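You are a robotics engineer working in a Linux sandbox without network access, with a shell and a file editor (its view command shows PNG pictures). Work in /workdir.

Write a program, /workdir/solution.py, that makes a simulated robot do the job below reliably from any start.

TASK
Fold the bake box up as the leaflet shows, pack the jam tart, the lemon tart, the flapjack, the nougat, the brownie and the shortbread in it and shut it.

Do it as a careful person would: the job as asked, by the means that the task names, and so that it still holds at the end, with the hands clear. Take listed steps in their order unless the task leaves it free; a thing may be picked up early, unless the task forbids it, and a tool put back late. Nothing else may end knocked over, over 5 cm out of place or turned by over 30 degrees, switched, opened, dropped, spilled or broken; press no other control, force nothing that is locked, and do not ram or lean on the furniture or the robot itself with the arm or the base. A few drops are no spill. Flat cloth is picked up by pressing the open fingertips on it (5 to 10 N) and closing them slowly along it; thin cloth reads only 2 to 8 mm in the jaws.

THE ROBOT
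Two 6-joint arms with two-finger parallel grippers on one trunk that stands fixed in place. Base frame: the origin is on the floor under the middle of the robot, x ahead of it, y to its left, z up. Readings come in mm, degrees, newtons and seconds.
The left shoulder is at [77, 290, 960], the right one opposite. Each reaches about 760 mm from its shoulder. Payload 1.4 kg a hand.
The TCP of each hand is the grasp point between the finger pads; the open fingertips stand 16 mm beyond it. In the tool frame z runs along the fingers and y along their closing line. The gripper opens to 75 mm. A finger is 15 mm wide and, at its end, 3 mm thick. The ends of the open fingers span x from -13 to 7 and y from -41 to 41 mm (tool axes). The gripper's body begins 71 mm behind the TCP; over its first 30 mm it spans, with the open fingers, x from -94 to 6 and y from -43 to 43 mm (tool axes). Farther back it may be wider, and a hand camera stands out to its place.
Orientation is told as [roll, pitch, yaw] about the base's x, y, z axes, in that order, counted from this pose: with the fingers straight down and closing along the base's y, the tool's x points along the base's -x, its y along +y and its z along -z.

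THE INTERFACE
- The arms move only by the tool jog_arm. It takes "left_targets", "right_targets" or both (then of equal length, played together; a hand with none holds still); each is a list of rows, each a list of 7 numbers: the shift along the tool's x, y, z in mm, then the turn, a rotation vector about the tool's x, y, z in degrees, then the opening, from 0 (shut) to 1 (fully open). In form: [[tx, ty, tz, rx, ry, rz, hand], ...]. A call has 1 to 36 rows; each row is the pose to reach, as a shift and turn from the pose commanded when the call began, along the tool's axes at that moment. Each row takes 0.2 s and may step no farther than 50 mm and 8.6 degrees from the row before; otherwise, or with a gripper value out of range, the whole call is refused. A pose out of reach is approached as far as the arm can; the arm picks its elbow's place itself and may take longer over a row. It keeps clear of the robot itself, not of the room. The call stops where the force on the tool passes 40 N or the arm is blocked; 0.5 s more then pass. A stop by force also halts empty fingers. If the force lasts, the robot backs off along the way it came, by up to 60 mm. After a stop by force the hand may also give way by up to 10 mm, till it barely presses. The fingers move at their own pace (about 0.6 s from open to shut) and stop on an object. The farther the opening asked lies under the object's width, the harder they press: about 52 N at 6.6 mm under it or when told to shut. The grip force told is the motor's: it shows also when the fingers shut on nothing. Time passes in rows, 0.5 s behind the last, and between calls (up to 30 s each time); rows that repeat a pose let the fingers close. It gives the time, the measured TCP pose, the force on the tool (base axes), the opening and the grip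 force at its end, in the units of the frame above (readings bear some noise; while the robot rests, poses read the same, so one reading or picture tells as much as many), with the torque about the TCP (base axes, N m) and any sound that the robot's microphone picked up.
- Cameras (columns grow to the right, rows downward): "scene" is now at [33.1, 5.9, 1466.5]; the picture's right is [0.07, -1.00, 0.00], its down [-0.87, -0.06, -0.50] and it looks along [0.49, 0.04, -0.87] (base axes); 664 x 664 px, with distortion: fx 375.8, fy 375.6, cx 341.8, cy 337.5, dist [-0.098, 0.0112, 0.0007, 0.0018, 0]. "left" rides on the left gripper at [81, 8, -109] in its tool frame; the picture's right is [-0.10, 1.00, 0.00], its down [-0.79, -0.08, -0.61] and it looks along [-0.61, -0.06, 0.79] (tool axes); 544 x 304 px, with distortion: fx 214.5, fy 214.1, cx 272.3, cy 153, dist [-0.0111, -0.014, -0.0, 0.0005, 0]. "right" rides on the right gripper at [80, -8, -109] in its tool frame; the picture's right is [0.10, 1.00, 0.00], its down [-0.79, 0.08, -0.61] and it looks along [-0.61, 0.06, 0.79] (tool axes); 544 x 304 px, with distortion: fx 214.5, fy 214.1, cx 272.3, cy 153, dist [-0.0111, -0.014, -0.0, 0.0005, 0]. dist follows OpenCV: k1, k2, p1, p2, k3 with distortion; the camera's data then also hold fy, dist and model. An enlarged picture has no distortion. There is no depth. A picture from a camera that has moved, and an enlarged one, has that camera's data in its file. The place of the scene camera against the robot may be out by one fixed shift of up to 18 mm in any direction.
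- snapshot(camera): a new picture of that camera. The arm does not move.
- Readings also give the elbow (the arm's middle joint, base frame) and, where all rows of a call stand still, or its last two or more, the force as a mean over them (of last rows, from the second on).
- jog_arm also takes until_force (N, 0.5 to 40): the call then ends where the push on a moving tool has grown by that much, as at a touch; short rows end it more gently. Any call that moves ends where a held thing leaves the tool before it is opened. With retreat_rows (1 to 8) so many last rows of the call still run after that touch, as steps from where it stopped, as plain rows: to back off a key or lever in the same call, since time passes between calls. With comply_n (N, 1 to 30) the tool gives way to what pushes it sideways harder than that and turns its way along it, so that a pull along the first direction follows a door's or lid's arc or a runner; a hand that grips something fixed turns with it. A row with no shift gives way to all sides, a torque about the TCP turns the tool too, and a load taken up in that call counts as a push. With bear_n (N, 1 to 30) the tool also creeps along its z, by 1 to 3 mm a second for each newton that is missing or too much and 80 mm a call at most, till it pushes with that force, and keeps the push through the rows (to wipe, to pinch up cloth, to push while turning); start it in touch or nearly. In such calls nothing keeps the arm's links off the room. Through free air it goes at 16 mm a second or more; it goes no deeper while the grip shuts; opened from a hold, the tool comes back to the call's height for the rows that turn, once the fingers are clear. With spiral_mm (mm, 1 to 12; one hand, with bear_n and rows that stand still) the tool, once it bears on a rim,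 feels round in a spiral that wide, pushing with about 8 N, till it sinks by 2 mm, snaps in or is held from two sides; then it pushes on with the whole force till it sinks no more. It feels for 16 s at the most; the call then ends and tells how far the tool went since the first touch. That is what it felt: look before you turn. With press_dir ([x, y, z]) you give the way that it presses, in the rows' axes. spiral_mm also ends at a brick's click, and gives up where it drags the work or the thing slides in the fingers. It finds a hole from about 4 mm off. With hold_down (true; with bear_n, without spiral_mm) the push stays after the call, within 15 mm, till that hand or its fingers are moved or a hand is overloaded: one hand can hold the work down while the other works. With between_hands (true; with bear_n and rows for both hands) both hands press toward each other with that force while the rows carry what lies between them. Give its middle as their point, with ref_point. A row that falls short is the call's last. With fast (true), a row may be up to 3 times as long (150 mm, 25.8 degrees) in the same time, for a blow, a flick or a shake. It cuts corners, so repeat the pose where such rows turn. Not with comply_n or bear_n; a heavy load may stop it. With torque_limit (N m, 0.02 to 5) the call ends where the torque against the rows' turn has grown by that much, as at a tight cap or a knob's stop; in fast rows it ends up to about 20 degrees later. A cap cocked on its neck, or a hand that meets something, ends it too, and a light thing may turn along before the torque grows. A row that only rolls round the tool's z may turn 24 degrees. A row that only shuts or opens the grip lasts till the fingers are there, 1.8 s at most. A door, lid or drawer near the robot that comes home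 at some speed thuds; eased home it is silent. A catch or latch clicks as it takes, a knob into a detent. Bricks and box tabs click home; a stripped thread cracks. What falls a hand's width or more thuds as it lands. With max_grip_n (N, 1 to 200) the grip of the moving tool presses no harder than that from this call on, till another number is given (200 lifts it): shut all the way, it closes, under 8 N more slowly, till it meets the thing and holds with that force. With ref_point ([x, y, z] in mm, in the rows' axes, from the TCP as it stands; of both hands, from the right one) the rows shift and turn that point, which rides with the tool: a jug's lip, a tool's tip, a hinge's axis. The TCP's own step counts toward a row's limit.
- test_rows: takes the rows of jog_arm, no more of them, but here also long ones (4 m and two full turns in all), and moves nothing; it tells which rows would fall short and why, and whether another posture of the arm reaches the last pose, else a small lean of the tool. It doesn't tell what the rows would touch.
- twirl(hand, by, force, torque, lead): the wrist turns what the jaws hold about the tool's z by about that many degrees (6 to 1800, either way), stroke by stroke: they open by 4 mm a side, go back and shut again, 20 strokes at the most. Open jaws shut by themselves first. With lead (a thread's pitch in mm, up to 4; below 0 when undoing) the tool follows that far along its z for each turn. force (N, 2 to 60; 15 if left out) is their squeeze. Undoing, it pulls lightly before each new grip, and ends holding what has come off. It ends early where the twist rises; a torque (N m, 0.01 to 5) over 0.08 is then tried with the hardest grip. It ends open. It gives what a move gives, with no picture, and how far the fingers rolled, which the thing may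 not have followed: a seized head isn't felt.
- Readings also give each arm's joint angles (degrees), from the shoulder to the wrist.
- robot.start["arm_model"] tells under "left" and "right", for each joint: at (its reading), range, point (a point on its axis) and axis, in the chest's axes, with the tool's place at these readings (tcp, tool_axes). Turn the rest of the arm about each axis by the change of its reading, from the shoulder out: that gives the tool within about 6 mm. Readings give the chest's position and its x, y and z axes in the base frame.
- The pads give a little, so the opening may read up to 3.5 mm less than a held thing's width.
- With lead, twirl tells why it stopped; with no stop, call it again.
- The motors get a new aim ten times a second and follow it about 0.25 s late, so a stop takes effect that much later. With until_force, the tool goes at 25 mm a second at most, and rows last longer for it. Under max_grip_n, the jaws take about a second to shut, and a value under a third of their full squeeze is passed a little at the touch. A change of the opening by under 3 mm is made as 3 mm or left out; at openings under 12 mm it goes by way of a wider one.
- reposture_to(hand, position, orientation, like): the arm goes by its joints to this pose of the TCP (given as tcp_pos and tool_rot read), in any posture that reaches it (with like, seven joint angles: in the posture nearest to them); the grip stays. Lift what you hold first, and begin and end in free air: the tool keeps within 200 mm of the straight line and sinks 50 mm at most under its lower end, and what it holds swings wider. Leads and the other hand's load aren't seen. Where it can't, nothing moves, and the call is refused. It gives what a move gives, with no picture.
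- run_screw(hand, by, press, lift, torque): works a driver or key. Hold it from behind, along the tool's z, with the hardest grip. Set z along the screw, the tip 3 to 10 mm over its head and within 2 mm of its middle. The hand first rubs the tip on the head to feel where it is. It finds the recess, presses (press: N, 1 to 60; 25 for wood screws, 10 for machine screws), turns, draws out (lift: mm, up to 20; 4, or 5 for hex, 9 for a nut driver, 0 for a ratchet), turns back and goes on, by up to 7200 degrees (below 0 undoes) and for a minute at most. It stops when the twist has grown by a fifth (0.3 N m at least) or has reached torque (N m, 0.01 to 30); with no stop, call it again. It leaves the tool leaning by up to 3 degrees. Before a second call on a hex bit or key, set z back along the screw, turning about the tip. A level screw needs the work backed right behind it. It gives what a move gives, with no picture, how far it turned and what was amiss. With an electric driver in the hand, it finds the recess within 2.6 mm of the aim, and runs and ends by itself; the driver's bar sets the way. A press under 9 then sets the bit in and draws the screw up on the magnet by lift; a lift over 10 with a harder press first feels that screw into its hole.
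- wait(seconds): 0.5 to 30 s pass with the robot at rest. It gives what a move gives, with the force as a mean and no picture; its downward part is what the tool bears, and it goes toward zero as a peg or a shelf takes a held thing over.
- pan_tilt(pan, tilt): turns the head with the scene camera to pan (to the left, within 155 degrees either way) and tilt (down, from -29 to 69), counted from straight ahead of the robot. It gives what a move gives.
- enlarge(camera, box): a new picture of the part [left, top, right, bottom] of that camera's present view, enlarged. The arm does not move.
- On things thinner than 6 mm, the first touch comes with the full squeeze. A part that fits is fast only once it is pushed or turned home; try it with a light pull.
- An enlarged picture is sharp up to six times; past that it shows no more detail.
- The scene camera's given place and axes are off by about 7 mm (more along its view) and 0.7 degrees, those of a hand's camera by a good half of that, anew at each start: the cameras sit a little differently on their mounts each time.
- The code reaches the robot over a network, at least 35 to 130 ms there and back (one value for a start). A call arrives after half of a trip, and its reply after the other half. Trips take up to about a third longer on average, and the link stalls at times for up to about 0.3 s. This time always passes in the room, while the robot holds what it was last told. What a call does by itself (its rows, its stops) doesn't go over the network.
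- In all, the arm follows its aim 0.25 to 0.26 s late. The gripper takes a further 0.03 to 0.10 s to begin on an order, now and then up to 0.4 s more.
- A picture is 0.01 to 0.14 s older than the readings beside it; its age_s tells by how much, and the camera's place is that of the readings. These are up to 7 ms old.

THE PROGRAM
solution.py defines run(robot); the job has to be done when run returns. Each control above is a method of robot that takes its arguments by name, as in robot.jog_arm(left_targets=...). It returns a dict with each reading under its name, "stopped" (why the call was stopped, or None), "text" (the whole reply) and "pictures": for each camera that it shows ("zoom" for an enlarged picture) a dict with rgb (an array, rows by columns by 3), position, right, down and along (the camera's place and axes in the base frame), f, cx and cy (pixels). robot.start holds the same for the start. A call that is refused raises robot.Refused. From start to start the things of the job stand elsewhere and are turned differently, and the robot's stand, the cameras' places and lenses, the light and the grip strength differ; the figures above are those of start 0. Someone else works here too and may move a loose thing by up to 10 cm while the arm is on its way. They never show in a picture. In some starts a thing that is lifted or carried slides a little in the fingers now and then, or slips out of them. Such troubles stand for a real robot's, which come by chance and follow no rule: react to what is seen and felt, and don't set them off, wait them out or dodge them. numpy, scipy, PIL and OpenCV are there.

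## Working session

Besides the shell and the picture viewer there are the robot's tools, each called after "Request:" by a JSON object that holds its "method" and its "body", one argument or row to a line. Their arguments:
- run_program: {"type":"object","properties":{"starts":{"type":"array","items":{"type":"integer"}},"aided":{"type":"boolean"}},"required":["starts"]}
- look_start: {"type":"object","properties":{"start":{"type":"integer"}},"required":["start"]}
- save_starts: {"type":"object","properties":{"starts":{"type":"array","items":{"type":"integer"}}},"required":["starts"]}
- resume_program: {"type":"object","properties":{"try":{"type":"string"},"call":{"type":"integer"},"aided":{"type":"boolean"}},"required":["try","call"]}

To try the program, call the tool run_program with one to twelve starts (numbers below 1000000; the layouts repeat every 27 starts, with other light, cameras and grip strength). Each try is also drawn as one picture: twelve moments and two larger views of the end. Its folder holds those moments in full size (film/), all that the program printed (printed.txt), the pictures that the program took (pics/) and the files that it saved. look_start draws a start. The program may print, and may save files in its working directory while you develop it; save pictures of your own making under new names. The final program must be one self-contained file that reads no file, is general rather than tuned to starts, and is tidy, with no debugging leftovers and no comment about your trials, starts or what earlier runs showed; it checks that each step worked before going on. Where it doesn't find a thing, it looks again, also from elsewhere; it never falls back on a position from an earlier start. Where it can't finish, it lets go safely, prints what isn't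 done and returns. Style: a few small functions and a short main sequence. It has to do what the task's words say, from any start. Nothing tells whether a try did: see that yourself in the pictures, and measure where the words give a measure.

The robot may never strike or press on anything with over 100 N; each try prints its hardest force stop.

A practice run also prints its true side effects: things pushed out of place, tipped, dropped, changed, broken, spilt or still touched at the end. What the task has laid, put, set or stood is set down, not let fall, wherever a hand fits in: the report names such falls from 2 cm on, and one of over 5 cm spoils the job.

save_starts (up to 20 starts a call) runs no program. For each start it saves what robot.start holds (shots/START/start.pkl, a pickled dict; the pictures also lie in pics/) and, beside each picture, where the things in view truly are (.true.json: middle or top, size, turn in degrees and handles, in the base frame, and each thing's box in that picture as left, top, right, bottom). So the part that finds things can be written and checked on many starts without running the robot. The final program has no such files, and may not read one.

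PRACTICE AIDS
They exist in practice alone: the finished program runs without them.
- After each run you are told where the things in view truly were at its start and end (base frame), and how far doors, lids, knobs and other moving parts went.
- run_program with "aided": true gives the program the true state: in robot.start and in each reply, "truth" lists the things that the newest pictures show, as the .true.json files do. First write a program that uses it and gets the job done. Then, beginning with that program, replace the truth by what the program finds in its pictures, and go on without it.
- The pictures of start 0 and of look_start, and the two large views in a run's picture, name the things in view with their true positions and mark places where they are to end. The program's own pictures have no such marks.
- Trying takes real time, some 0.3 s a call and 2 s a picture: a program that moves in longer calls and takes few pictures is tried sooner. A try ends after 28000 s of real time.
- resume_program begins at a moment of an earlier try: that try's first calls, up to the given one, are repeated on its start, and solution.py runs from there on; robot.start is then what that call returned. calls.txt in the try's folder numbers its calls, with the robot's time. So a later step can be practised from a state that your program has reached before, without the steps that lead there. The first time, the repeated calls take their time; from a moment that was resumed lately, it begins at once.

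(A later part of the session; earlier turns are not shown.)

View /workdir/my/v.jpg

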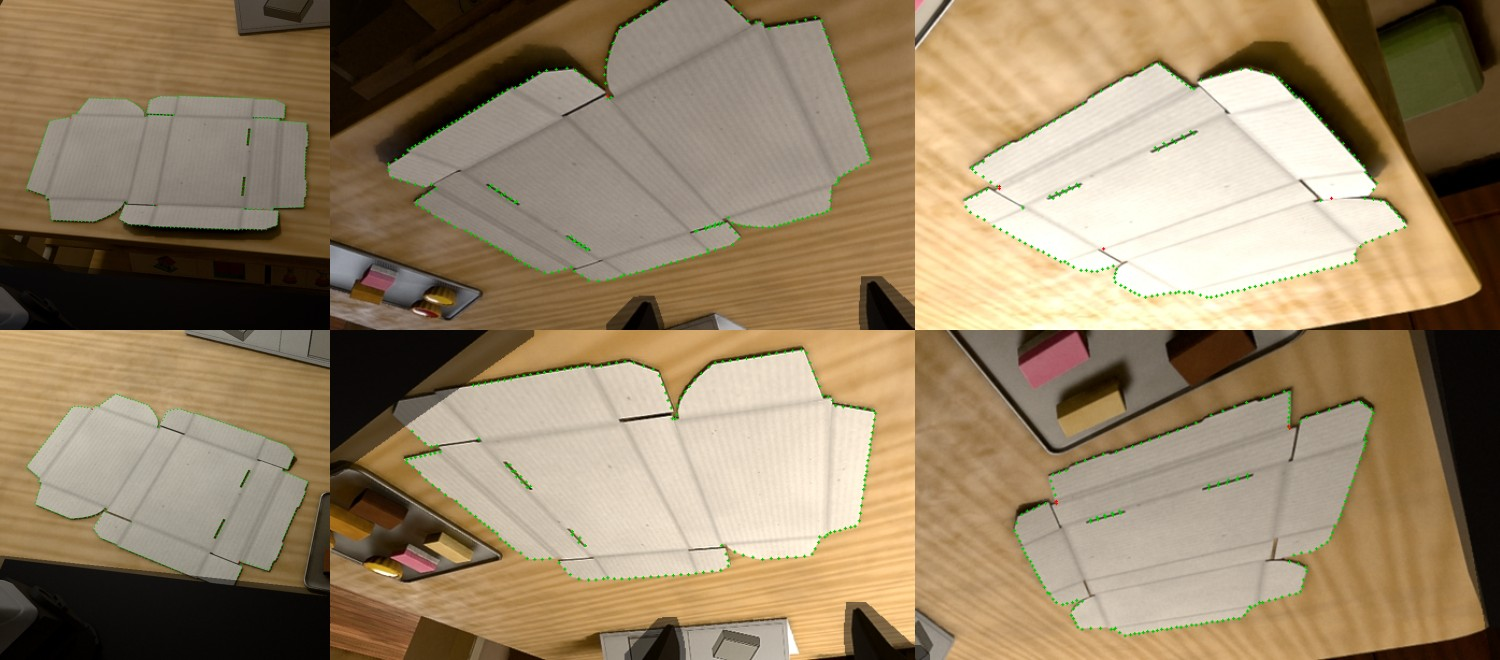

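```bash
cd /workdir && ls && wc -l src/*.py && cat dev.py && cat src/a_arm.py src/b_box.py
```

```text
__pycache__
core.py
dev.py
lg.sh
lib.py
mk.sh
mont.py
my
pics
runs
shots
solution.py
src
start0
vis.py
  283 src/a_arm.py
   97 src/b_box.py
  287 src/c_see.py
   59 src/c_seefood.py
  127 src/c_view.py
  171 src/d_plan.py
  253 src/e_fold.py
  101 src/f_pack.py
   90 src/g_shut.py
  195 src/h_job.py
 1663 total
import os; os.environ['OMP_NUM_THREADS']=os.environ['OPENBLAS_NUM_THREADS']='1'
import core
from core import *
import pickle,glob,time,traceback
cv2.setNumThreads(1)
np.set_printoptions(precision=1, suppress=True, linewidth=200)
def truth(r): return {t['name']: t for t in r.get('truth', [])}
def tangles(r): return {n[9:]: t['now'] for n, t in truth(r).items() if 'now' in t}
SHORT={n:''.join(w[0] for w in n.split()).upper() for n in PANELS}; SHORT['lid']='LID'
class D: job=None; last={}; place=None; n=0; angles={}; true=None; food={}; log=None; calls=0; help=False; off=None; trace=None; step=0
def out(*a): print(*a,file=D.log,flush=True)
def note(tag,h=None):
    A=D.job.arms; an=D.angles
    ch=' '.join('%s %.0f'%(SHORT[n],a) for n,a in an.items() if abs(a-D.last.get(n,0))>1.5)
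    D.last.update({n:a for n,a in an.items() if abs(a-D.last.get(n,0))>1.5})
    pl=''
    if D.true is not None and (D.place is None or np.abs(D.true-D.place).max()>2.5): D.place=D.true; pl=str(D.true.round().astype(int))
    out('%3.0f #%d'%(A.reply['time_s'],D.calls),tag,'|',ch,pl,'' if h is None else 'g %.1f f %.0f'%(A.gap(h),A.reply[h+'_finger_force']))
    if tag.startswith('==') and D.job.box: save_state(tag)
def save_state(tag):
    j=D.job; c=j.cameras
    if not os.path.exists('fixed.state'): pickle.dump(dict(zero=j.arms.zero,mounts=c.mounts,trims=c.trims,parked={k:slim(v) for k,v in c.parked.items()},table=j.table),open('fixed.state','wb'))
    pickle.dump(dict(tag=tag,time=j.arms.reply['time_s'],clicks=j.arms.clicks,off=D.off,job={k:v for k,v in vars(j).items() if k not in('robot','arms','cameras','table')}),open('%04d_%.1f.state'%(D.calls,j.arms.reply['time_s']),'wb'))
def slim(x):
    if isinstance(x,list): return [slim(y) for y in x]
    if not isinstance(x,View): return x
    return dict(picture=dict(x.picture),eye=x.eye,axes=x.axes,mask=np.packbits(np.isnan(x.white)),tool=(x.in_tool.eye,x.in_tool.axes) if hasattr(x,'in_tool') else None)
def fat(x):
    if isinstance(x,list): return [fat(y) for y in x]
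    if isinstance(x,Box): return Box(x.place,x.angles)
    if not (isinstance(x,dict) and 'picture' in x): return x
    v=View(x['picture']); v.eye,v.axes=x['eye'],x['axes']; v.white[np.unpackbits(x['mask'])[:v.white.size].reshape(v.white.shape)>0]=np.nan
    if x['tool']: v.in_tool=copy.copy(v); v.in_tool.eye,v.in_tool.axes=x['tool']
    return v
def load(f):
    d=pickle.load(open(f,'rb')); d['args']=[fat(x) for x in d['args']]; return d
def keep(kind,*args):
    A=D.job.arms
    if kind=='check' and args[2]>.7: return
    pickle.dump(dict(args=[slim(x) for x in args],true=D.true,angles=dict(D.angles),food=dict(D.food),locked=list(D.job.locked),work=D.job.creases_at_work),open('%03d_%s.pkl'%(D.n,kind),'wb'))
    if kind in('align','survey'):
        views,_,seen,box,names=args; true=Box(box.place,D.angles); e=box.place-(0 if D.true is None else D.true[:3])
        if kind=='align' and D.true is not None: D.off=args[1].place-D.true[:3]
        bad=[n for n in PANELS if D.angles and abs(box.bend(n)-true.bend(n))>7 and n not in D.job.locked]
        note('  %s%d %.2f %s %s'%(kind[0],D.n,agreement(seen,box),(e-(0 if D.off is None else D.off)).round().astype(int),' '.join('%s%s=%.0f'%('!'*(n in bad),SHORT[n],box.angles[n]) for n in PANELS if n in names or n in bad)))
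    if kind=='check': note('  check%d %.2f'%(D.n,args[2]))
    if kind=='food':
        note('  food%d '%D.n+' '.join('%s%s'%(n[:2],np.r_[s[:2]-D.food[n][:2]-(0 if D.off is None else D.off[:2]),0 if 'tart' in n else (s[3]-D.food[n][3]+90)%180-90].round().astype(int) if n in D.food else s.astype(int)) for n,s in args[1].items()))
    D.n+=1
core.note=note; core.keep=keep
plain_survey=Job.survey
def survey(self):
    if not (D.help and D.angles): return plain_survey(self)
    try: plain_survey(self)
    except Trouble as t:
        if 'seen' not in str(t): raise
    true=Box(D.true[:3]+D.off,D.angles)
    bad=[n for n in PANELS if abs(self.box.angles[n]-true.angles[n])>7 and n not in self.locked]
    self.box=self.box.but({n:true.angles[n] for n in bad},true.place if np.abs((self.box.place-true.place+180)%360-180).max()>8 else None)
Job.survey=survey
def hear(r,name='',kw={}):
    D.angles.update(tangles(r)); t=truth(r); b=t.get('bake box')
    if b: D.true=np.array([*b['centre'][:2],b['yaw'],b['tilt']])
    D.food.update({n:np.array([*x['centre'],x['yaw']]) for n,x in t.items() if n in FOOD})
    pickle.dump((D.calls,name,{k:v for k,v in r.items() if k.split('_')[0] in('left','right','time','stopped')},tangles(r),D.true,{n:D.food[n] for n in t if n in FOOD}),D.trace); D.trace.flush()
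    for l in r.get('text','').split('\n'):
        if any(w in l for w in ('sound','hear','click','thud')): out('   ',l[:150])
    return r
def listen(robot):
    for name in ('jog_arm','snapshot','wait','enlarge','reposture_to','pan_tilt'):
        def wrapped(f=getattr(robot,name),name=name,**kw):
            D.calls+=1; return hear(f(**kw),name,kw)
        setattr(robot,name,wrapped)
def begin(robot):
    D.log=open('log.txt','w'); D.trace=open('trace.bin','wb'); listen(robot); hear(robot.start); D.t0=robot.start.get('time_s')
    if 'left_tcp_pos' not in robot.start: robot.start=robot.wait(seconds=.5)
    job=D.job=Job(robot); core.zoom=zoom
    return job
def restore(job,f):
    s=pickle.load(open(f,'rb')); x=pickle.load(open(os.path.dirname(f)+'/fixed.state','rb')); c=job.cameras
    job.arms.zero,c.mounts,c.trims,c.parked,job.table=x['zero'],x['mounts'],x['trims'],{k:fat(v) for k,v in x['parked'].items()},x['table']
    vars(job).update(s['job']); job.box=fat(job.box); job.arms.clicks=s['clicks']; D.off=s['off']; job.arms.lose_track(); out('restored',f,s['tag'])
def zoom(job,tag='',cameras=('scene',)):
    for c in cameras: job.cameras.enlarged(c,np.vstack([job.box.at(u,v,h) for u in(-130,130) for v in(-140,140) for h in(0,150)]))
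    note('  '+tag)
def guarded(f,*a):
    try: f(*a)
    except Exception: out(traceback.format_exc()); raise
    note('END cpu %.0f %s'%(time.process_time(),{SHORT[n]:round(a) for n,a in D.angles.items()}))
def run(robot,help=False,steps=None):
    job=begin(robot); core.Job=lambda r:job; D.help=help
    if steps: core.steps=steps
    guarded(core.run,robot)
import contextlib
import copy
import itertools
import math
import re
from typing import NamedTuple

import cv2
import numpy as np
from scipy.ndimage import gaussian_filter, map_coordinates
from scipy.optimize import least_squares
from scipy.spatial import ConvexHull
from scipy.spatial.distance import cdist
from scipy.spatial.transform import Rotation

# Lengths are in mm, angles in degrees, forces in newtons.
HANDS = ('left', 'right')
SHOULDER = {'left': np.array([60, 300, 960.0]), 'right': np.array([60, -300, 960.0])}
LIMITS = np.array([[-140, -88, 24, -88, -88, -118], [140, 118, 175, 88, 88, 118]])
STIFFNESS = np.array([80, 80, 80, 10, 10, 10]) * 1000.0
LEVERS = np.array([400, 400, 350, 220, 170, 60])
FRICTION = np.array([0.17, 0.45, 0.4, 0.3, 0.27, 0.25])
DOWN = np.diag([-1.0, 1.0, -1.0])
X, Y, UP = np.eye(3)
TIP = np.array([-2, 0, 15.5])
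TABLE, CARD = 740.0, 2.8


class Trouble(Exception):
    """A step cannot go on."""


def other(hand):
    return HANDS[hand == 'left']


def unit(v):
    return v / np.linalg.norm(v, axis=-1, keepdims=True)


def turn(axis, angle):
    """The rotation matrices about an axis, for one angle or an array of them."""
    x, y, z = axis
    K = np.array([[0, -z, y], [z, 0, -x], [-y, x, 0]]) / np.sqrt(x * x + y * y + z * z)
    a = np.radians(angle)[..., None, None]
    return np.eye(3) + np.sin(a) * K + (1 - np.cos(a)) * (K @ K)


def spun(vector):
    return Rotation.from_rotvec(vector, degrees=True).as_matrix()


def spin_of(R):
    return Rotation.from_matrix(R).as_rotvec(degrees=True)


def polar(a, b, angle):
    return a * np.cos(np.radians(angle)) + b * np.sin(np.radians(angle))


def aim(azimuth, tilt, roll):
    """The fingers point down, lean by tilt toward azimuth, and are rolled about themselves."""
    return turn(UP, azimuth) @ turn(-Y, tilt) @ turn(UP, roll) @ DOWN


def chain(hand, q):
    """The joints' places and axes, the TCP and the tool's axes at these joint angles."""
    p, R, points, axes = SHOULDER[hand], np.eye(3), [], []
    for axis, angle, link in zip((UP, Y, Y, Y, UP, X), q - [0, 0, 90, 0, 0, 0],
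                                 ((20, 0, 0), (0, 0, 264), (245, 0, 60), (74, 0, 0), (0, 0, 0), (166.3, 0, -44))):
        points.append(p)
        axes.append(R @ axis)
        R = R @ turn(axis, angle)
        p = p + R @ link
    return np.array(points), np.array(axes), p, R @ turn(Y, 90)


def forward(hand, q):
    return chain(hand, q)[2:]


def inverse(hand, p, R):
    """The joint angles of tool poses, and how many degrees each pose keeps from the nearest limit."""
    w = p - 166.3 * R[..., 2] - 44 * R[..., 0] - SHOULDER[hand]
    azimuth = np.degrees(np.arctan2(w[..., 1], w[..., 0]))
    R = turn(UP, -azimuth) @ R
    yaw = np.degrees(np.arcsin(np.clip(R[..., 1, 2], -1, 1)))
    pitch = np.arctan2(-R[..., 0, 2], -R[..., 2, 2]) + np.pi / 2
    r, h = np.hypot(w[..., 0], w[..., 1]) - 20 - 74 * np.cos(pitch), w[..., 2] + 74 * np.sin(pitch)
    d, a, b = np.hypot(r, h), 264.0, 252.2
    shoulder = 90 - np.degrees(np.arctan2(h, r) + np.arccos(np.clip((a * a + d * d - b * b) / (2 * a * d), -1, 1)))
    elbow = 193.76 - np.degrees(np.arccos(np.clip((a * a + b * b - d * d) / (2 * a * b), -1, 1)))
    pitch = np.degrees(pitch)
    M = np.swapaxes(turn(Y, pitch) @ turn(UP, yaw) @ turn(Y, 90), -1, -2) @ R
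    roll = np.degrees(np.arctan2(M[..., 1, 0], M[..., 0, 0]))
    q = np.stack([azimuth, shoulder, elbow, pitch - shoulder - elbow + 90, yaw, roll], -1)
    return q, np.minimum(np.minimum(q - LIMITS[0], LIMITS[1] - q).min(-1), a + b - d)


class Pose:
    """A hand's true pose and opening, with the force that it is to exert at a point."""

    def __init__(self, point, R, gap, force=(0, 0, 0), tool_point=TIP):
        self.point, self.R, self.gap, self.force = np.array(point, float), R, gap, np.array(force, float)
        self.p, self.extra = self.point - R @ tool_point, np.zeros(6)

    def shifted(self, by, gap=None):
        return Pose(self.p + self.R @ TIP + by, self.R, self.gap if gap is None else gap)

    def finger(self, sign):
        return self.p + self.R @ (TIP + sign * self.gap / 2 * Y)

    def hull(self):
        """Points all over the hand and its camera."""
        return (HAND + self.gap / 2 * np.outer(FINGER_SIDE, Y)) @ self.R.T + self.p


def hand_shape():
    """Points on the shut hand in the tool's axes, and the way each goes as it opens."""
    points = []
    for z, x0, thick in ((15.5, -8, 3.5), (5, -15, 5), (-5, -22, 7), (-17, -31, 10), (-30, -42, 14), (-42, -52, 19), (-55, -68, 25)):
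        points += [(x, s * y, z, s) for x in np.linspace(x0, 5, 2 - x0 // 20) for s in (-1, 1) for y in (0, thick)]
    points += [(x, y, z, 0) for x in np.linspace(-94, 6, 5) for y in np.linspace(-55, 55, 5) for z in (-72, -100)]
    points += [(-44 + 32 * np.cos(a), 32 * np.sin(a), z, 0) for a in np.arange(6) * np.pi / 3 for z in (-130, -160, -190)]
    points += [(88 + x, y, -118 + z, 0) for x in (-17, 17) for y in (-22, 22) for z in (-17, 17)]
    points += [(x, 0, -149 + 0.3 * x, 0) for x in (10, 40)]
    return np.array(points)[:, :3], np.array(points)[:, 3]


HAND, FINGER_SIDE = hand_shape()
CORNERS = np.array([*itertools.product((-94, 6), (-55, 55), (-72, -100)), *itertools.product([105], (-22, 22), (-101, -135)), TIP])


def arm_balls(hand, poses):
    """Balls (x, y, z, radius) that cover the arm and its hand in these poses."""
    balls = []
    for pose in poses:
        joints = chain(hand, inverse(hand, pose.p, pose.R)[0])[0]
        line = np.vstack([np.linspace(joints[1], joints[2], 5), np.linspace(joints[2], joints[3], 6), joints[4]])
        balls += [np.c_[line, np.full(len(line), 60)], np.c_[pose.hull(), np.full(len(HAND), 3)]]
    return np.vstack(balls)


def arm_parts(hand, pose):
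    """Groups of points whose outlines cover the arm in a picture."""
    hull, joints = pose.hull(), chain(hand, inverse(hand, pose.p, pose.R)[0])[0]
    ball = 62 * np.vstack([np.eye(3), -np.eye(3), unit(np.array(list(itertools.product((-1, 1), repeat=3))))])
    links = [np.vstack([a + ball, b + ball]) for a, b in zip(joints[1:4], joints[2:5])]
    return [hull[FINGER_SIDE == 1], hull[FINGER_SIDE == -1], hull[(FINGER_SIDE == 0) & (HAND[:, 0] < 8)], hull[HAND[:, 0] > 8]] + links


def clearance(a, b):
    return (cdist(a[:, :3], b[:, :3]) - a[:, 3:] - b[:, 3]).min()


def leeway(hand, p, R):
    """How far tool poses keep from the joints' limits and from the board that the arms stand on."""
    x, z = (R[..., k, :] @ CORNERS.T + p[..., k, None] for k in (0, 2))
    return np.minimum(inverse(hand, p, R)[1], 0.8 * np.maximum(x - 182, z - 888).min(-1))


def reach(hand, poses):
    return leeway(hand, np.array([x.p for x in poses]), np.array([x.R for x in poses])).min()


def in_steps(stations, step):
    """The rows (place, axes, opening) that lead from the first station through the others, slowly near the table."""
    rows = []
    for (p0, R0, g0), (p1, R1, g1) in zip(stations, stations[1:]):
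        spin, most = spin_of(R0.T @ R1), min(step, 14 if min(p0[2], p1[2]) < TABLE + 70 else 45)
        n = int(max(np.linalg.norm(p1 - p0) / most, np.linalg.norm(spin) / min(8, step))) + 1
        rows += [(p0 + t * (p1 - p0), R0 @ spun(t * spin), g0 + t * (g1 - g0)) for t in np.arange(1, n + 1) / n]
    return rows


class Arms:
    """Moves the hands by true poses: it allows for the joints' zero errors and for their give under load."""

    def __init__(self, robot):
        self.robot, self.reply = robot, robot.start
        self.zero = {h: np.zeros(6) for h in HANDS}
        self.laden, self.clicks = False, 0
        self.lose_track()

    def lose_track(self):
        """At the start and after a stop, only the readings tell what the arms were last told."""
        self.told = {h: (*self.read(h), self.gap(h)) for h in HANDS}
        self.trail = {h: self.joints(h) - self.zero[h] for h in HANDS}
        self.unsure = set(HANDS)

    def read(self, hand):
        R = Rotation.from_euler('xyz', self.reply[hand + '_tool_rot'], degrees=True).as_matrix() @ DOWN
        return np.array(self.reply[hand + '_tcp_pos'], float), R

    def gap(self, hand):
        return self.reply[hand + '_finger_gap']

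    def joints(self, hand):
        return inverse(hand, *self.read(hand))[0] + self.zero[hand]

    def pose(self, hand):
        p, R = forward(hand, self.joints(hand))
        return Pose(p + R @ TIP, R, self.gap(hand))

    def command(self, hand, pose):
        q = inverse(hand, pose.p, pose.R)[0]
        points, axes = chain(hand, q)[:2]
        give = np.degrees(np.cross(axes, pose.point - points) @ pose.force / STIFFNESS)
        q = q - self.zero[hand]
        self.trail[hand] = np.clip(self.trail[hand], q - FRICTION, q + FRICTION)
        return (*forward(hand, np.clip(2 * q - self.trail[hand] + give + pose.extra, *LIMITS)), pose.gap)

    def move(self, hand, way, step=30.0, **options):
        """Goes through these poses, by at most step mm in a row. Card that slips from between the fingers does not end it."""
        rows = [self.command(hand, pose) for pose in way]
        while rows:
            rows = in_steps([self.told[hand]] + rows, step)
            count, (p0, R0, _) = math.ceil(len(rows) / math.ceil(len(rows) / 36)), self.told[hand]
            targets = [[*map(float, R0.T @ (p - p0)), *map(float, spin_of(R0.T @ R)), float(np.clip(g / 75, 0, 1))] for p, R, g in rows[:count]]
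            due = self.reply['time_s'] + 0.2 * count
            self.reply = self.robot.jog_arm(**{hand + '_targets': targets}, **options)
            self.told[hand], stop = rows[count - 1], self.reply['stopped']
            self.clicks += self.reply['text'].count('click')
            if stop or self.reply['time_s'] < due:
                self.lose_track()
                note('STOP ' + ' '.join(l for l in self.reply['text'].split('\n') if 'row' in l or 'reach' in l)[:90], hand)
                if self.laden or 'left the tool' not in (stop or ''):
                    raise Trouble(f"the {hand} arm was stopped: {stop or 'its way is out of reach'}")
                count = int(re.search(r'row (\d+)', stop + f' row {count}')[1])
                self.anchor(hand)
            rows = rows[count:]

    def follow(self, hand, way, most=8.0, extra=np.zeros(6), **options):
        """Goes pose by pose, and makes up for what the soft joints lag with up to so much more force."""
        for pose in way:
            pose.extra = extra
            self.move(hand, [pose], 14, **options)
            extra = extra + 0.8 * (inverse(hand, pose.p, pose.R)[0] - self.joints(hand))
            extra = extra / max(1, np.abs(np.radians(extra) * STIFFNESS / LEVERS).max() / most)
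        return extra

    def way_to(self, hand, goal, height):
        """The poses that lead up, across by the joints, and down to the goal."""
        def raised(pose, most=np.inf):
            high = pose.shifted(np.clip(TABLE + height - pose.point[2], 0, most) * UP)
            home = unit((SHOULDER[hand] - high.p) * [1, 1, 0])
            for _ in range(15):
                if inverse(hand, high.p, high.R)[0][2] < LIMITS[0, 2] + 3:
                    high = high.shifted(8 * home)
            return high
        here = self.pose(hand).shifted(0 * UP, self.told[hand][2])
        start, end = (inverse(hand, pose.p, pose.R)[0] for pose in (raised(here), raised(goal)))
        across = [forward(hand, q) for q in np.linspace(start, end, int(np.abs(start - end).max() / 7) + 2)]
        return [raised(here, 60), raised(here)] + [raised(Pose(p + R @ TIP, R, goal.gap)) for p, R in across[1:]] + [raised(goal, 60), goal]

    def travel(self, hand, goal, height=130):
        """Goes to the goal over the top of things, and slowly where it is low."""
        way, idle = self.way_to(hand, goal, height), arm_balls(other(hand), [self.pose(other(hand))])
        room = [clearance(arm_balls(hand, [pose]), idle) for pose in way]
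        if min(room) < min(12, room[0] - 3):
            raise Trouble(f'the other arm is in the way of the {hand} one')
        self.move(hand, way, 45)

    def park(self, *hands):
        for hand in hands:
            if np.linalg.norm(self.pose(hand).p - PARKED[hand].p) > 30:
                self.travel(hand, PARKED[hand])
            if hand in self.unsure:
                self.anchor(hand)

    def anchor(self, hand):
        """Rows count from the pose last commanded, which only an absolute move makes known."""
        p, R = self.told[hand][:2]
        self.reply = self.robot.reposture_to(hand=hand, position=p.tolist(), like=list(self.reply[hand + '_joint angles']),
                                             orientation=Rotation.from_matrix(R @ DOWN).as_euler('xyz', degrees=True).tolist())
        self.unsure.discard(hand)

    def wait(self, seconds):
        self.reply = self.robot.wait(seconds=seconds)


# From here the hands' cameras overlook the box, and the arms hide nothing from the head.
PARKED = {'left': Pose([254, 495, 995], aim(-25, 31, 8), 75), 'right': Pose([310, -350, 1075], aim(25, 34, 5), 75)}

def mirrored(points):
    return points + [(-u, v) for u, v in points[::-1]]


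def die_line():
    """The panels of the flat blank (u to its right, v toward its lid): parent, point on the crease, way out, outline."""
    panels = {
        'base': (None, (0, 0), (0, 0), mirrored([(91.5, -76.5), (91.5, 76.5)])),
        'front wall': ('base', (0, -76.5), (0, -1), mirrored([(91.5, -123.7), (91.5, -76.5)])),
        'wall top': ('front wall', (0, -123.7), (0, -1), mirrored([(87.5, -130.4), (87.5, -123.7)])),
        'inner wall': ('wall top', (0, -130.4), (0, -1),
                       mirrored([(32, -174.3), (35, -177.5), (64, -177.5), (67, -174.3), (85, -174.3), (87.5, -130.4)])),
        'back wall': ('base', (0, 76.5), (0, 1), mirrored([(91.5, 76.5), (91.5, 123.7)])),
        'lid': ('back wall', (0, 123.7), (0, 1), mirrored([(88, 123.7), (88, 267)])),
        'lid flap': ('lid', (0, 267), (0, 1), mirrored([(81, 267), (72, 305)]))}
    for side, s in (('left', -1), ('right', 1)):
        for name, parent, at, out, outline in (
                ('side', 'base', (91.5, 0), (1, 0), [(91.5, -73.3), (138.7, -73.3), (138.7, 73.3), (91.5, 73.3)]),
                ('front ear', side + ' side', (115.7, -73.3), (0, -1),
                 [(94.5, -132), (126, -132), (137, -111), (137, -73.3), (94.5, -73.3)]),
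                ('back ear', side + ' side', (115.7, 73.3), (0, 1),
                 [(94.5, 73.3), (137, 73.3), (137, 107), (127, 126.5), (94.5, 126.5)]),
                ('lid wing', 'lid', (88, 195), (1, 0),
                 [(88, 128), (95, 130), (103, 135), (115, 151), (126, 172), (126, 245), (88, 260)])):
            panels[side + ' ' + name] = (parent, (s * at[0], at[1]), (s * out[0], out[1]), [(s * u, v) for u, v in outline[::s]])
    return {name: (parent, np.array([*at, 0.0]), np.array([*out, 0.0]), np.array(outline, float))
            for name, (parent, at, out, outline) in panels.items()}


PANELS = die_line()
SIDES, EARS, WINGS = ([name for name in PANELS if name.endswith(kind)] for kind in ('side', 'ear', 'wing'))


class Box:
    """The blank's place (x, y, yaw) on the table and the angle of each crease."""

    def __init__(self, place, angles=None):
        self.place = np.array(place, float)
        self.angles = {name: 0.0 for name in PANELS} | (angles or {})
        self.frames = {'base': (turn(UP, self.place[2]), np.array([*self.place[:2], TABLE + CARD / 2]))}

    def but(self, angles=None, place=None):
        return Box(self.place if place is None else place, self.angles | (angles or {}))

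    def frame(self, name):
        if name not in self.frames:
            parent, at, out, _ = PANELS[name]
            (R, t), fold = self.frame(parent), turn((out[1], -out[0], 0), self.angles[name])
            self.frames[name] = R @ fold, t + R @ (at - fold @ at)
        return self.frames[name]

    def at(self, u, v, height=0.0):
        """The point so high over the table at these coordinates of the base."""
        R, t = self.frame('base')
        return t + R @ [u, v, height - CARD / 2]

    def crease(self, name):
        """A crease's middle, the way its flap points when unfolded, and the way it folds."""
        parent, at, out, _ = PANELS[name]
        R, t = self.frame(parent)
        return t + R @ at, R @ out, R[:, 2]

    def bend(self, name):
        """A flap's angle; the two creases of the wall top count as one."""
        return self.angles[name] + (self.angles['inner wall'] if name == 'wall top' else 0)

    def loose(self):
        """The creases that do not keep their angle exactly: the folded ones, and the ears on a folded side."""
        folded = {name for name in PANELS if abs(self.bend(name)) > 4}
        return [name for name in PANELS if name in folded or PANELS[name][0] in folded & {*SIDES, 'wall top'}]

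    def balls(self, without=()):
        """Small balls along all edges that stand up from the table."""
        points = [[0, 0, 0]]
        for name in PANELS.keys() - set(without):
            R, t = self.frame(name)
            points += [p for p in rim(name, 10) @ R.T + t if p[2] > TABLE + 10]
        return np.c_[points, np.full(len(points), 1.5)]

    def height(self):
        return self.footprint()[:, 2].max() - TABLE

    def footprint(self, names=PANELS):
        """Points along the panels' edges."""
        return np.vstack([rim(name, 40) @ self.frame(name)[0].T + self.frame(name)[1] for name in names])


def rim(name, step):
    corners = np.c_[PANELS[name][3], np.zeros(len(PANELS[name][3]))]
    return np.vstack([np.linspace(a, b, 1 + int(np.linalg.norm(a - b) / step), endpoint=False)
                      for a, b in zip(corners, np.roll(corners, 1, 0))])


def family(name):
    """A panel and all that hangs on it."""
    return [name] + [n for child in PANELS if PANELS[child][0] == name for n in family(child)]
```

```bash
cd /workdir && cat src/c_view.py src/c_seefood.py src/h_job.py
```

```text
CAMERAS = ('scene',) + HANDS
SLACK = np.r_[20, 20, 6, 0, 0, 1, 0.1, 0.1, 0, np.tile([2.5, 2.5, 2.5, 0.3, 0.3, 0.3], 2)]
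BOARD = [level_grid((x, y, 880), 55, 55) for x in (5, 115) for y in range(-385, 386, 110)]


def mounted(view, mount):
    return view.moved(mount[:3], spun(mount[3:]), view.eye)


class Cameras:
    """Takes pictures. It knows how far each camera sits off its given place, and how to trim that while the arms are parked."""

    def __init__(self, arms):
        self.arms, self.robot, self.parked = arms, arms.robot, {}
        self.mounts, self.trims = ({camera: np.zeros(6) for camera in CAMERAS} for _ in range(2))

    def placed(self, camera, picture):
        """The view in a picture, without what the arms hide."""
        view = View(picture)
        if camera in HANDS:
            (p, R), pose = self.arms.read(camera), self.arms.pose(camera)
            view.in_tool = view.moved(-p, R.T, p)
            view.eye, view.axes = (getattr(mounted(view.in_tool, self.mounts[camera]).moved(pose.p, pose.R), key) for key in ('eye', 'axes'))
        view.blank_out(sum((arm_parts(hand, self.arms.pose(hand))[:3 if hand == camera else None] for hand in HANDS), BOARD))
        return view

    def whole(self, camera):
        self.arms.wait(0.5)
        return self.placed(camera, self.robot.snapshot(camera=camera)['pictures'][camera])

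    def enlarged(self, camera, points):
        """The view of these points from the head or a parked hand."""
        pixels, size = self.parked[camera].project(points), np.array(self.parked[camera].white.shape[::-1])
        corner = np.clip(pixels.min(0) - 5, 0, size - 60)
        frame = np.r_[corner, np.clip(pixels.max(0) + 5, corner + 50, size - 1)].astype(int).tolist()
        return mounted(self.placed(camera, self.robot.enlarge(camera=camera, box=frame)['pictures']['zoom']), self.trims[camera])

    def watch(self, box, cameras=CAMERAS):
        """Enlarged views of the box."""
        self.arms.wait(0.5)
        points = np.vstack([box.footprint() + 30 * way for way in (X, -X, Y, -Y, UP)])
        return [self.enlarged(camera, points) for camera in cameras]

    def align(self, blank):
        """Trims the parked cameras until they show the blank at its true place."""
        for camera in CAMERAS:
            self.parked[camera], self.trims[camera] = self.whole(camera), np.zeros(6)
            view, = self.watch(blank, [camera])
            (seen,), there = match([view], blank, (20, 20, 5, 0, 0, 12, 0.7, 0.7, 0), (), 45, 5)
            keep('align', [view], blank, [seen], there, ())
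            if agreement([seen], there) < 0.7:
                raise Trouble('the blank has been moved')
            seen = seen.along_with(there, blank)
            self.trims[camera] = np.r_[seen.eye - view.eye, spin_of(seen.axes.T @ view.axes)]
            self.parked[camera] = mounted(self.parked[camera], self.trims[camera])


def overviews(hand, box):
    """Varied poses from which a hand's camera has the whole blank in view."""
    idle = arm_balls(other(hand), [PARKED[other(hand)]])
    for roll, lean, v in ((-75, 0, 100), (-20, 20, 20), (25, -10, 100), (80, 10, 20)):
        target, options = box.at(0, v), []
        azimuth = np.degrees(np.arctan2(*(target - SHOULDER[hand])[1::-1]))
        for tilt, far, share in itertools.product(range(-30, 41, 10), range(300, 520, 40), (1, 0.6)):
            pose = Pose(target, aim(azimuth, tilt, share * roll), 75, tool_point=[80 - 0.61 * far, 0, 0.79 * far - 109]).shifted(0 * UP)
            room = min(reach(hand, [pose]), pose.hull()[:, 2].min() - TABLE - 60, 600 - pose.hull()[:, 0].max(),
                       clearance(arm_balls(hand, [pose]), idle) - 60, 14)
            options.append((5 * room - far / 10 - 0.3 * abs(tilt - lean) + 20 * share, pose))
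        yield max(options, key=lambda option: option[0])[1]


APEXES = np.array([[5, -39.2, 16], [5, 39.2, 16]])


def fingertips(views):
    """Where the open fingers end in a hand's pictures: they alone are dark in all of them."""
    light = np.max([view.rgb[..., 0] for view in views], 0)
    tips = []
    for corner in views[0].in_tool.project(APEXES).astype(int) - 32:
        patch = cv2.resize(light[corner[1]:, corner[0]:][:64, :64], None, fx=4, fy=4)
        rows, columns = np.nonzero(patch < (np.percentile(patch, 2) + np.median(patch)) / 2)
        tips.append(corner + np.array([columns[rows < rows.min() + 6].mean(), rows.min() - 2]) / 4 - 0.375)
    return np.array(tips)


def sightings(cameras, box):
    """Views of the blank from several poses of each hand, with the hand and its joints' readings."""
    for hand in HANDS:
        for pose in overviews(hand, box):
            cameras.arms.travel(hand, pose)
            yield cameras.whole(hand), hand, cameras.arms.joints(hand) - cameras.arms.zero[hand]
        cameras.arms.park(hand)


def calibration(sights, box):
    """The blank at its true place, and for each hand the joints' zero errors and the camera's mount."""
    tips = {hand: fingertips([view for view, h, _ in sights if h == hand]) for hand in HANDS}
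    spread = np.r_[15, 15, 1, np.tile([1.2, 1.5, 1.5, 2.5, 2, 2.5, 6, 6, 6, 0.4, 0.4, 0.4], 2)]

    def unpacked(x):
        return box.but(place=box.place + x[:3]), dict(zip(HANDS, x[3:].reshape(2, 2, 6)))

    def expected(errors, view, hand, joints):
        return mounted(view.in_tool, errors[hand][1]).moved(*forward(hand, joints + errors[hand][0]))

    def misfit(x):
        (blank, errors), terms = unpacked(x), [x / spread]
        for sight, seen, there in fits:
            told, true = expected(errors, *sight), seen.along_with(there, blank)
            terms += [(true.eye - told.eye + 100 * (true.axes[2] - told.axes[2])) / 2, spin_of(true.axes.T @ told.axes) / 0.5]
        return np.concatenate(terms + [(mounted(view.in_tool, errors[h][1]).project(APEXES) - tips[h]).ravel() / 1.4 for view, h, _ in sights])
    x, fits = np.zeros(27), []
    for span in (72, 54, 24):
        x = least_squares(misfit, x, x_scale=spread, loss='cauchy', f_scale=3).x
        (blank, errors), fits = unpacked(x), []
        for sight in sights:
            view = expected(errors, *sight)
            view.white = sight[0].white
            seen, there = match([view], blank, np.array([30, 30, 6, 0, 0, 20, 4, 4, 0]) * span / 72, (), span, span / 6)
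            fits += [(sight, *seen, there)] * int(agreement(seen, there) > 0.78)
    if min(sum(sight[1] == hand for sight, _, _ in fits) for hand in HANDS) < 2:
        raise Trouble('a hand camera does not see the blank')
    x = least_squares(misfit, x, x_scale=spread, loss='cauchy', f_scale=3).x
    note('cal %s rms %.2f' % (len(fits), np.sqrt(np.mean(misfit(x)[27:] ** 2))))
    return unpacked(x)


class Pastry(NamedTuple):
    length: float
    width: float
    height: float
    colour: tuple
    slot: tuple


FOOD = {'jam tart': Pastry(42, 41, 17, (172, 8, 26), (-49, 29)), 'lemon tart': Pastry(42, 41, 17, (240, 194, 30), (49, 29)),
        'flapjack': Pastry(42, 36, 18, (207, 143, 56), (-49, -27)), 'nougat': Pastry(40, 30, 20, (240, 152, 166), (0, 30)),
        'brownie': Pastry(38, 38, 20, (110, 65, 35), (49, -27)), 'shortbread': Pastry(44, 28, 17, (240, 206, 138), (0, -24))}
TRAY = TABLE + 4


def unlikeness(shades, name):
    """How far the patch round each point is from a pastry's colour. The tarts' fillings may shine."""
    off = np.array([shades - np.log(np.minimum(np.add(FOOD[name].colour, shine), 255) + 40) for shine in (0, 40, 90)[:3 if 'tart' in name else 1]])
    far = np.linalg.norm(off - 0.6 * off.mean(-1, keepdims=True), axis=-1) + 0.05 * np.arange(len(off))[:, None, None]
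    return cv2.blur(far.min(0), (7, 7) if 'tart' in name else (9, 9))


def find_food(view, middle, span, names=FOOD, allowed=None):
    """The spots of the pastries that are in sight near the middle: each is a lone patch of its colour."""
    grid, names = level_grid((*middle[:2], TRAY + 18), span + 36, 3), list(names)
    shades = np.log(view.colours(grid) + 40)
    smooth = cv2.blur(shades, (5, 5)) + 0 * view.sample(view.project(grid))[..., None]
    steps = [np.roll(smooth, np.rint(11 * polar(X, Y, angle)[:2]).astype(int), (0, 1)) for angle in range(0, 360, 15)] - smooth
    apart = np.nan_to_num(np.sort(np.sum(steps * unit(np.nansum(steps, 0) + 1e-6), -1), 0)[[2, 13]].min(0))
    scores = np.minimum(2.5 * apart - 0.1, 0.35 + 0.1 * apart) - [unlikeness(shades, name) for name in names]
    inside = (np.abs(grid[..., :2] - middle[:2]).max(2) <= span) & (allowed(grid[..., :2]) > 0 if allowed else True)
    points, scores, spots = grid[inside], scores[:, inside], {}
    while scores.max() > 0:
        which, where = np.unravel_index(scores.argmax(), scores.shape)
        spots[names[which]] = fit_pastry(view, names[which], points[where])
        away = np.linalg.norm(points - points[where], axis=1)
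        scores[which], scores[:, away < 28] = -1, -1
        scores[:, away < 190] *= 1.1
    return spots


def fit_pastry(view, name, near):
    """The spot (x, y, z of its foot, yaw) at which a pastry's outline fits the view best."""
    length, width, height = FOOD[name][:3]
    foot, round_ = np.array([*near[:2], TRAY]), 'tart' in name
    corners = np.array([width / 2 * polar(X, Y, angle) for angle in range(0, 360, 30)] if round_
                       else list(itertools.product((-length / 2, length / 2), (-width / 2, width / 2), [0])))
    shifts, fits = level_grid(0, 14, 1).reshape(-1, 1, 3), []
    for yaw in range(0, 1 if round_ else 180, 4):
        low = foot + corners @ turn(UP, yaw).T
        high = view.eye + (low + height * UP - view.eye) * (view.eye[2] - TRAY) / (view.eye[2] - TRAY - height)
        outline = np.vstack([low, high])[ConvexHull(np.vstack([low, high])[:, :2]).vertices]
        runs = np.repeat(np.roll(outline, -1, 0) - outline, 5, 0)
        points = np.repeat(outline, 5, 0) + runs * np.tile(np.arange(0.1, 1, 0.2), len(outline))[:, None] + shifts
        inner, outer = (np.log(view.colours(points + k * unit(np.cross(runs, UP))) + 40) for k in (-2, 2))
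        scores = np.sqrt(np.linalg.norm(inner - outer, axis=2)) @ np.linalg.norm(runs, axis=1) / np.linalg.norm(runs, axis=1).sum()
        fits.append((scores.max(), *(foot + shifts[scores.argmax(), 0]), yaw))
    return np.array(max(fits)[1:])


class Job:
    """The robot, what it knows of the box, the table and the pastries, and the hand that holds the box down."""

    def __init__(self, robot):
        self.robot, self.arms = robot, Arms(robot)
        self.cameras = Cameras(self.arms)
        self.box = self.table = self.held = None
        self.food, self.creases_at_work, self.locked = {}, (), []

    def survey(self):
        """Parks the arms and measures the box's place and its creases with all three cameras."""
        self.clear(*HANDS)
        for box, *spans in ((self.box,), (self.box, 132, 38), (self.box.but(place=(430, 150, 0)), 264, 180)):
            if spans:
                box = match([self.cameras.enlarged('scene', self.table.grid[self.table.top > 0])], box, SLACK[:9], (), *spans)[1]
            views = self.cameras.watch(box)
            seen, box = match(views, box, SLACK, self.creases_at_work, 36, 8)
            if agreement(seen, box) > 0.65:
                doubted = [name for name in box.loose() if name not in self.locked and agreement(seen, box, [name]) < 0.45]
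                seen, box = match_creases(seen, box, SLACK, doubted[:2])
                keep('survey', views, self.box, seen, box, [*self.creases_at_work, *doubted])
                self.box = box.but(dict.fromkeys(self.locked, 90))
                return
            keep('survey', views, self.box, seen, box, self.creases_at_work)
        raise Trouble('the box is not to be seen')

    def suppose(self, name, angle):
        """Tells the next survey at which angle a crease should be now."""
        self.box = self.box.but({name: self.box.angles[name] + angle - self.box.bend(name)})

    def expect(self, name, least):
        if self.box.bend(name) < least:
            raise Trouble(f'the {name} does not stay folded')

    def find_food(self, name):
        """Finds the pastries from the head, this one at least."""
        self.clear(*HANDS)
        view = self.cameras.enlarged('scene', level_grid((450, 0, TABLE), 400, 400).reshape(-1, 3))
        self.food = find_food(view, np.array([450, 0]), 450, allowed=self.table.on_top)
        keep('food', view, self.food, None)
        if name not in self.food:
            raise Trouble(f'the {name} is not to be seen')

    def look_at_food(self, hand, name):
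        view = self.cameras.whole(hand)
        found = find_food(view, self.food[name], 30, [name])
        keep('food', view, found, self.food[name])
        if not found:
            raise Trouble(f'the {name} is not where it was')
        shift = (found[name] - self.food[name]) * [1, 1, 0, 0]
        self.food = {n: spot + shift for n, spot in self.food.items()} | found

    def hover(self, hand, pose):
        """Brings a hand to rest straight above the pose, clear of the box, and checks that the box is still there."""
        self.arms.travel(hand, pose.shifted(max(20, TABLE + 68 - pose.point[2]) * UP), self.box.height() + 50)
        self.check_box()

    def check_box(self):
        view = self.cameras.enlarged('scene', self.box.footprint())
        keep('check', [view], self.box, agreement([view], self.box, reach=5))
        if agreement([view], self.box, reach=5) < 0.45:
            raise Trouble('the box is not where it was')

    def hold(self, hand, style):
        pin = pin_pose(self.box, *style)
        self.hover(hand, pin)
        self.held = hand, pin
        self.arms.move(hand, [pin.shifted(height * UP) for height in (8, 4, 0, -3)] + [pin], 12)

    def clear(self, *hands):
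        """Takes these hands off the box and out of the way; the one that holds it goes last."""
        holder, pin = self.held or (None, None)
        self.arms.park(*(hand for hand in hands if hand != holder))
        if holder in hands:
            self.held = None
            self.arms.move(holder, [pin.shifted(0 * UP), pin.shifted(30 * UP)], 12)
            self.arms.park(holder)

    def slide(self, shift, hand, style):
        """Slides and turns the box by so much (x, y, yaw)."""
        keys = slide_work(self.box).keys
        way = [keys(self.box.but(place=on), *style) for on in np.linspace(self.box.place, self.box.place + shift, 12)]
        self.hover(hand, way[0][0])
        self.arms.move(hand, way[0][:1] * 3 + way[0][1:] * 6, 12, max_grip_n=15)
        if self.arms.gap(hand) > way[0][1].gap + 6:
            raise Trouble('the fingers do not close on the side wall')
        self.arms.move(hand, [poses[1] for poses in way + way[-1:]], 12)
        note('  slid', hand)
        self.box, last = self.box.but(place=self.box.place + shift), way[-1][0].shifted(0 * UP)
        self.arms.move(hand, [last] * 3 + [last.shifted(55 * UP)], 14)
        self.survey()

    def plan(self, work, *creases):
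        """A good plan for the work on these creases. Where that needs it, the box is slid to a better place first."""
        self.clear(*HANDS)
        self.creases_at_work, plan = (), plan_here(work, self.box)
        for _ in range(4):
            score, move = plan_move(work, self.box, self.table) if plan[0] < 14 else (plan[0], None)
            if score < max(plan[0] + 4, -3):
                break
            note('plan %.0f -> %.0f %s' % (plan[0], score, move))
            self.slide(*move)
            plan = plan_here(work, self.box)
        note('plan %.0f %s %s %s' % plan)
        if plan[0] < -3:
            raise Trouble('no hand reaches the box there')
        self.creases_at_work = creases
        return plan[1:]

    def stage(self, work, *creases):
        """Plans the work, and has the other hand pin the box where the work asks for that."""
        hand, style, pin = self.plan(work, *creases)
        if work.helper:
            self.hold(other(hand), pin)
        return hand, style

    def let_go(self):
        for hand in HANDS:
            self.arms.move(hand, [self.arms.pose(hand).shifted(0 * UP, min(75, self.arms.gap(hand) + 16))] * 3)
        self.clear(*HANDS)

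    def do(self, step, *details):
        """Takes a step. After trouble the hands let go, the box is looked at afresh and the step is taken again."""
        for again in range(5):
            try:
                if again:
                    self.let_go()
                    if self.box:
                        self.survey()
                note('== %s %s' % (step.__name__, details))
                return step(self, *details)
            except (Trouble, self.robot.Refused) as trouble:
                reason = trouble
                note('TROUBLE %s' % trouble)
        raise Trouble(reason)


def get_ready(job):
    """Finds the blank, calibrates the arms and cameras on it, and maps the table."""
    job.arms.park(*HANDS)
    for pan, tilt in ((6, 62), (22, 56), (-10, 66)):
        job.robot.pan_tilt(pan=pan, tilt=tilt)
        seen, blank = match([job.cameras.whole('scene')], Box((430, 150, 0)), (20, 20, 5, 0, 0, 15, 0.7, 0.7, 0), (), 264, 180)
        if agreement(seen, blank) > 0.7:
            break
    else:
        raise Trouble('the blank is not to be seen')
    blank, errors = calibration(list(sightings(job.cameras, blank)), blank)
    for hand, (zero, mount) in errors.items():
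        job.arms.zero[hand], job.cameras.mounts[hand] = zero, mount
        job.arms.move(hand, [PARKED[hand]])
    job.cameras.align(blank)
    job.box, job.table = blank, TableMap(job.cameras.parked['scene'], blank)


def easiest_first(job, work, names):
    names = list(names)
    while names:
        yield names.pop(np.argmax([plan_here(work(job.box, name), job.box)[0] for name in names]))


def steps(job):
    """The job's steps, in the leaflet's order."""
    yield get_ready,
    for side in easiest_first(job, flap_work, SIDES):
        yield fold_flap, side, 85
    for ear in easiest_first(job, ear_work, EARS):
        yield fold_ear, ear
    yield crease_inner_wall,
    yield fold_flap, 'wall top', 38
    yield raise_front,
    for side in SIDES:
        yield square_side, side
    yield roll_front,
    for wing in easiest_first(job, flap_work, WINGS):
        yield fold_flap, wing, 86
    yield fold_flap, 'lid flap', 45
    yield raise_back,
    for pastry in FOOD:
        yield pack, pastry
    yield shut,


def run(robot):
    job = Job(robot)
    for step, *details in steps(job):
        try:
            job.do(step, *details)
        except Trouble as trouble:
            print('Not done from this step on:', step.__name__.replace('_', ' '), *details[:1], f'({trouble})')
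            with contextlib.suppress(Trouble, robot.Refused):
                job.let_go()
            return
```

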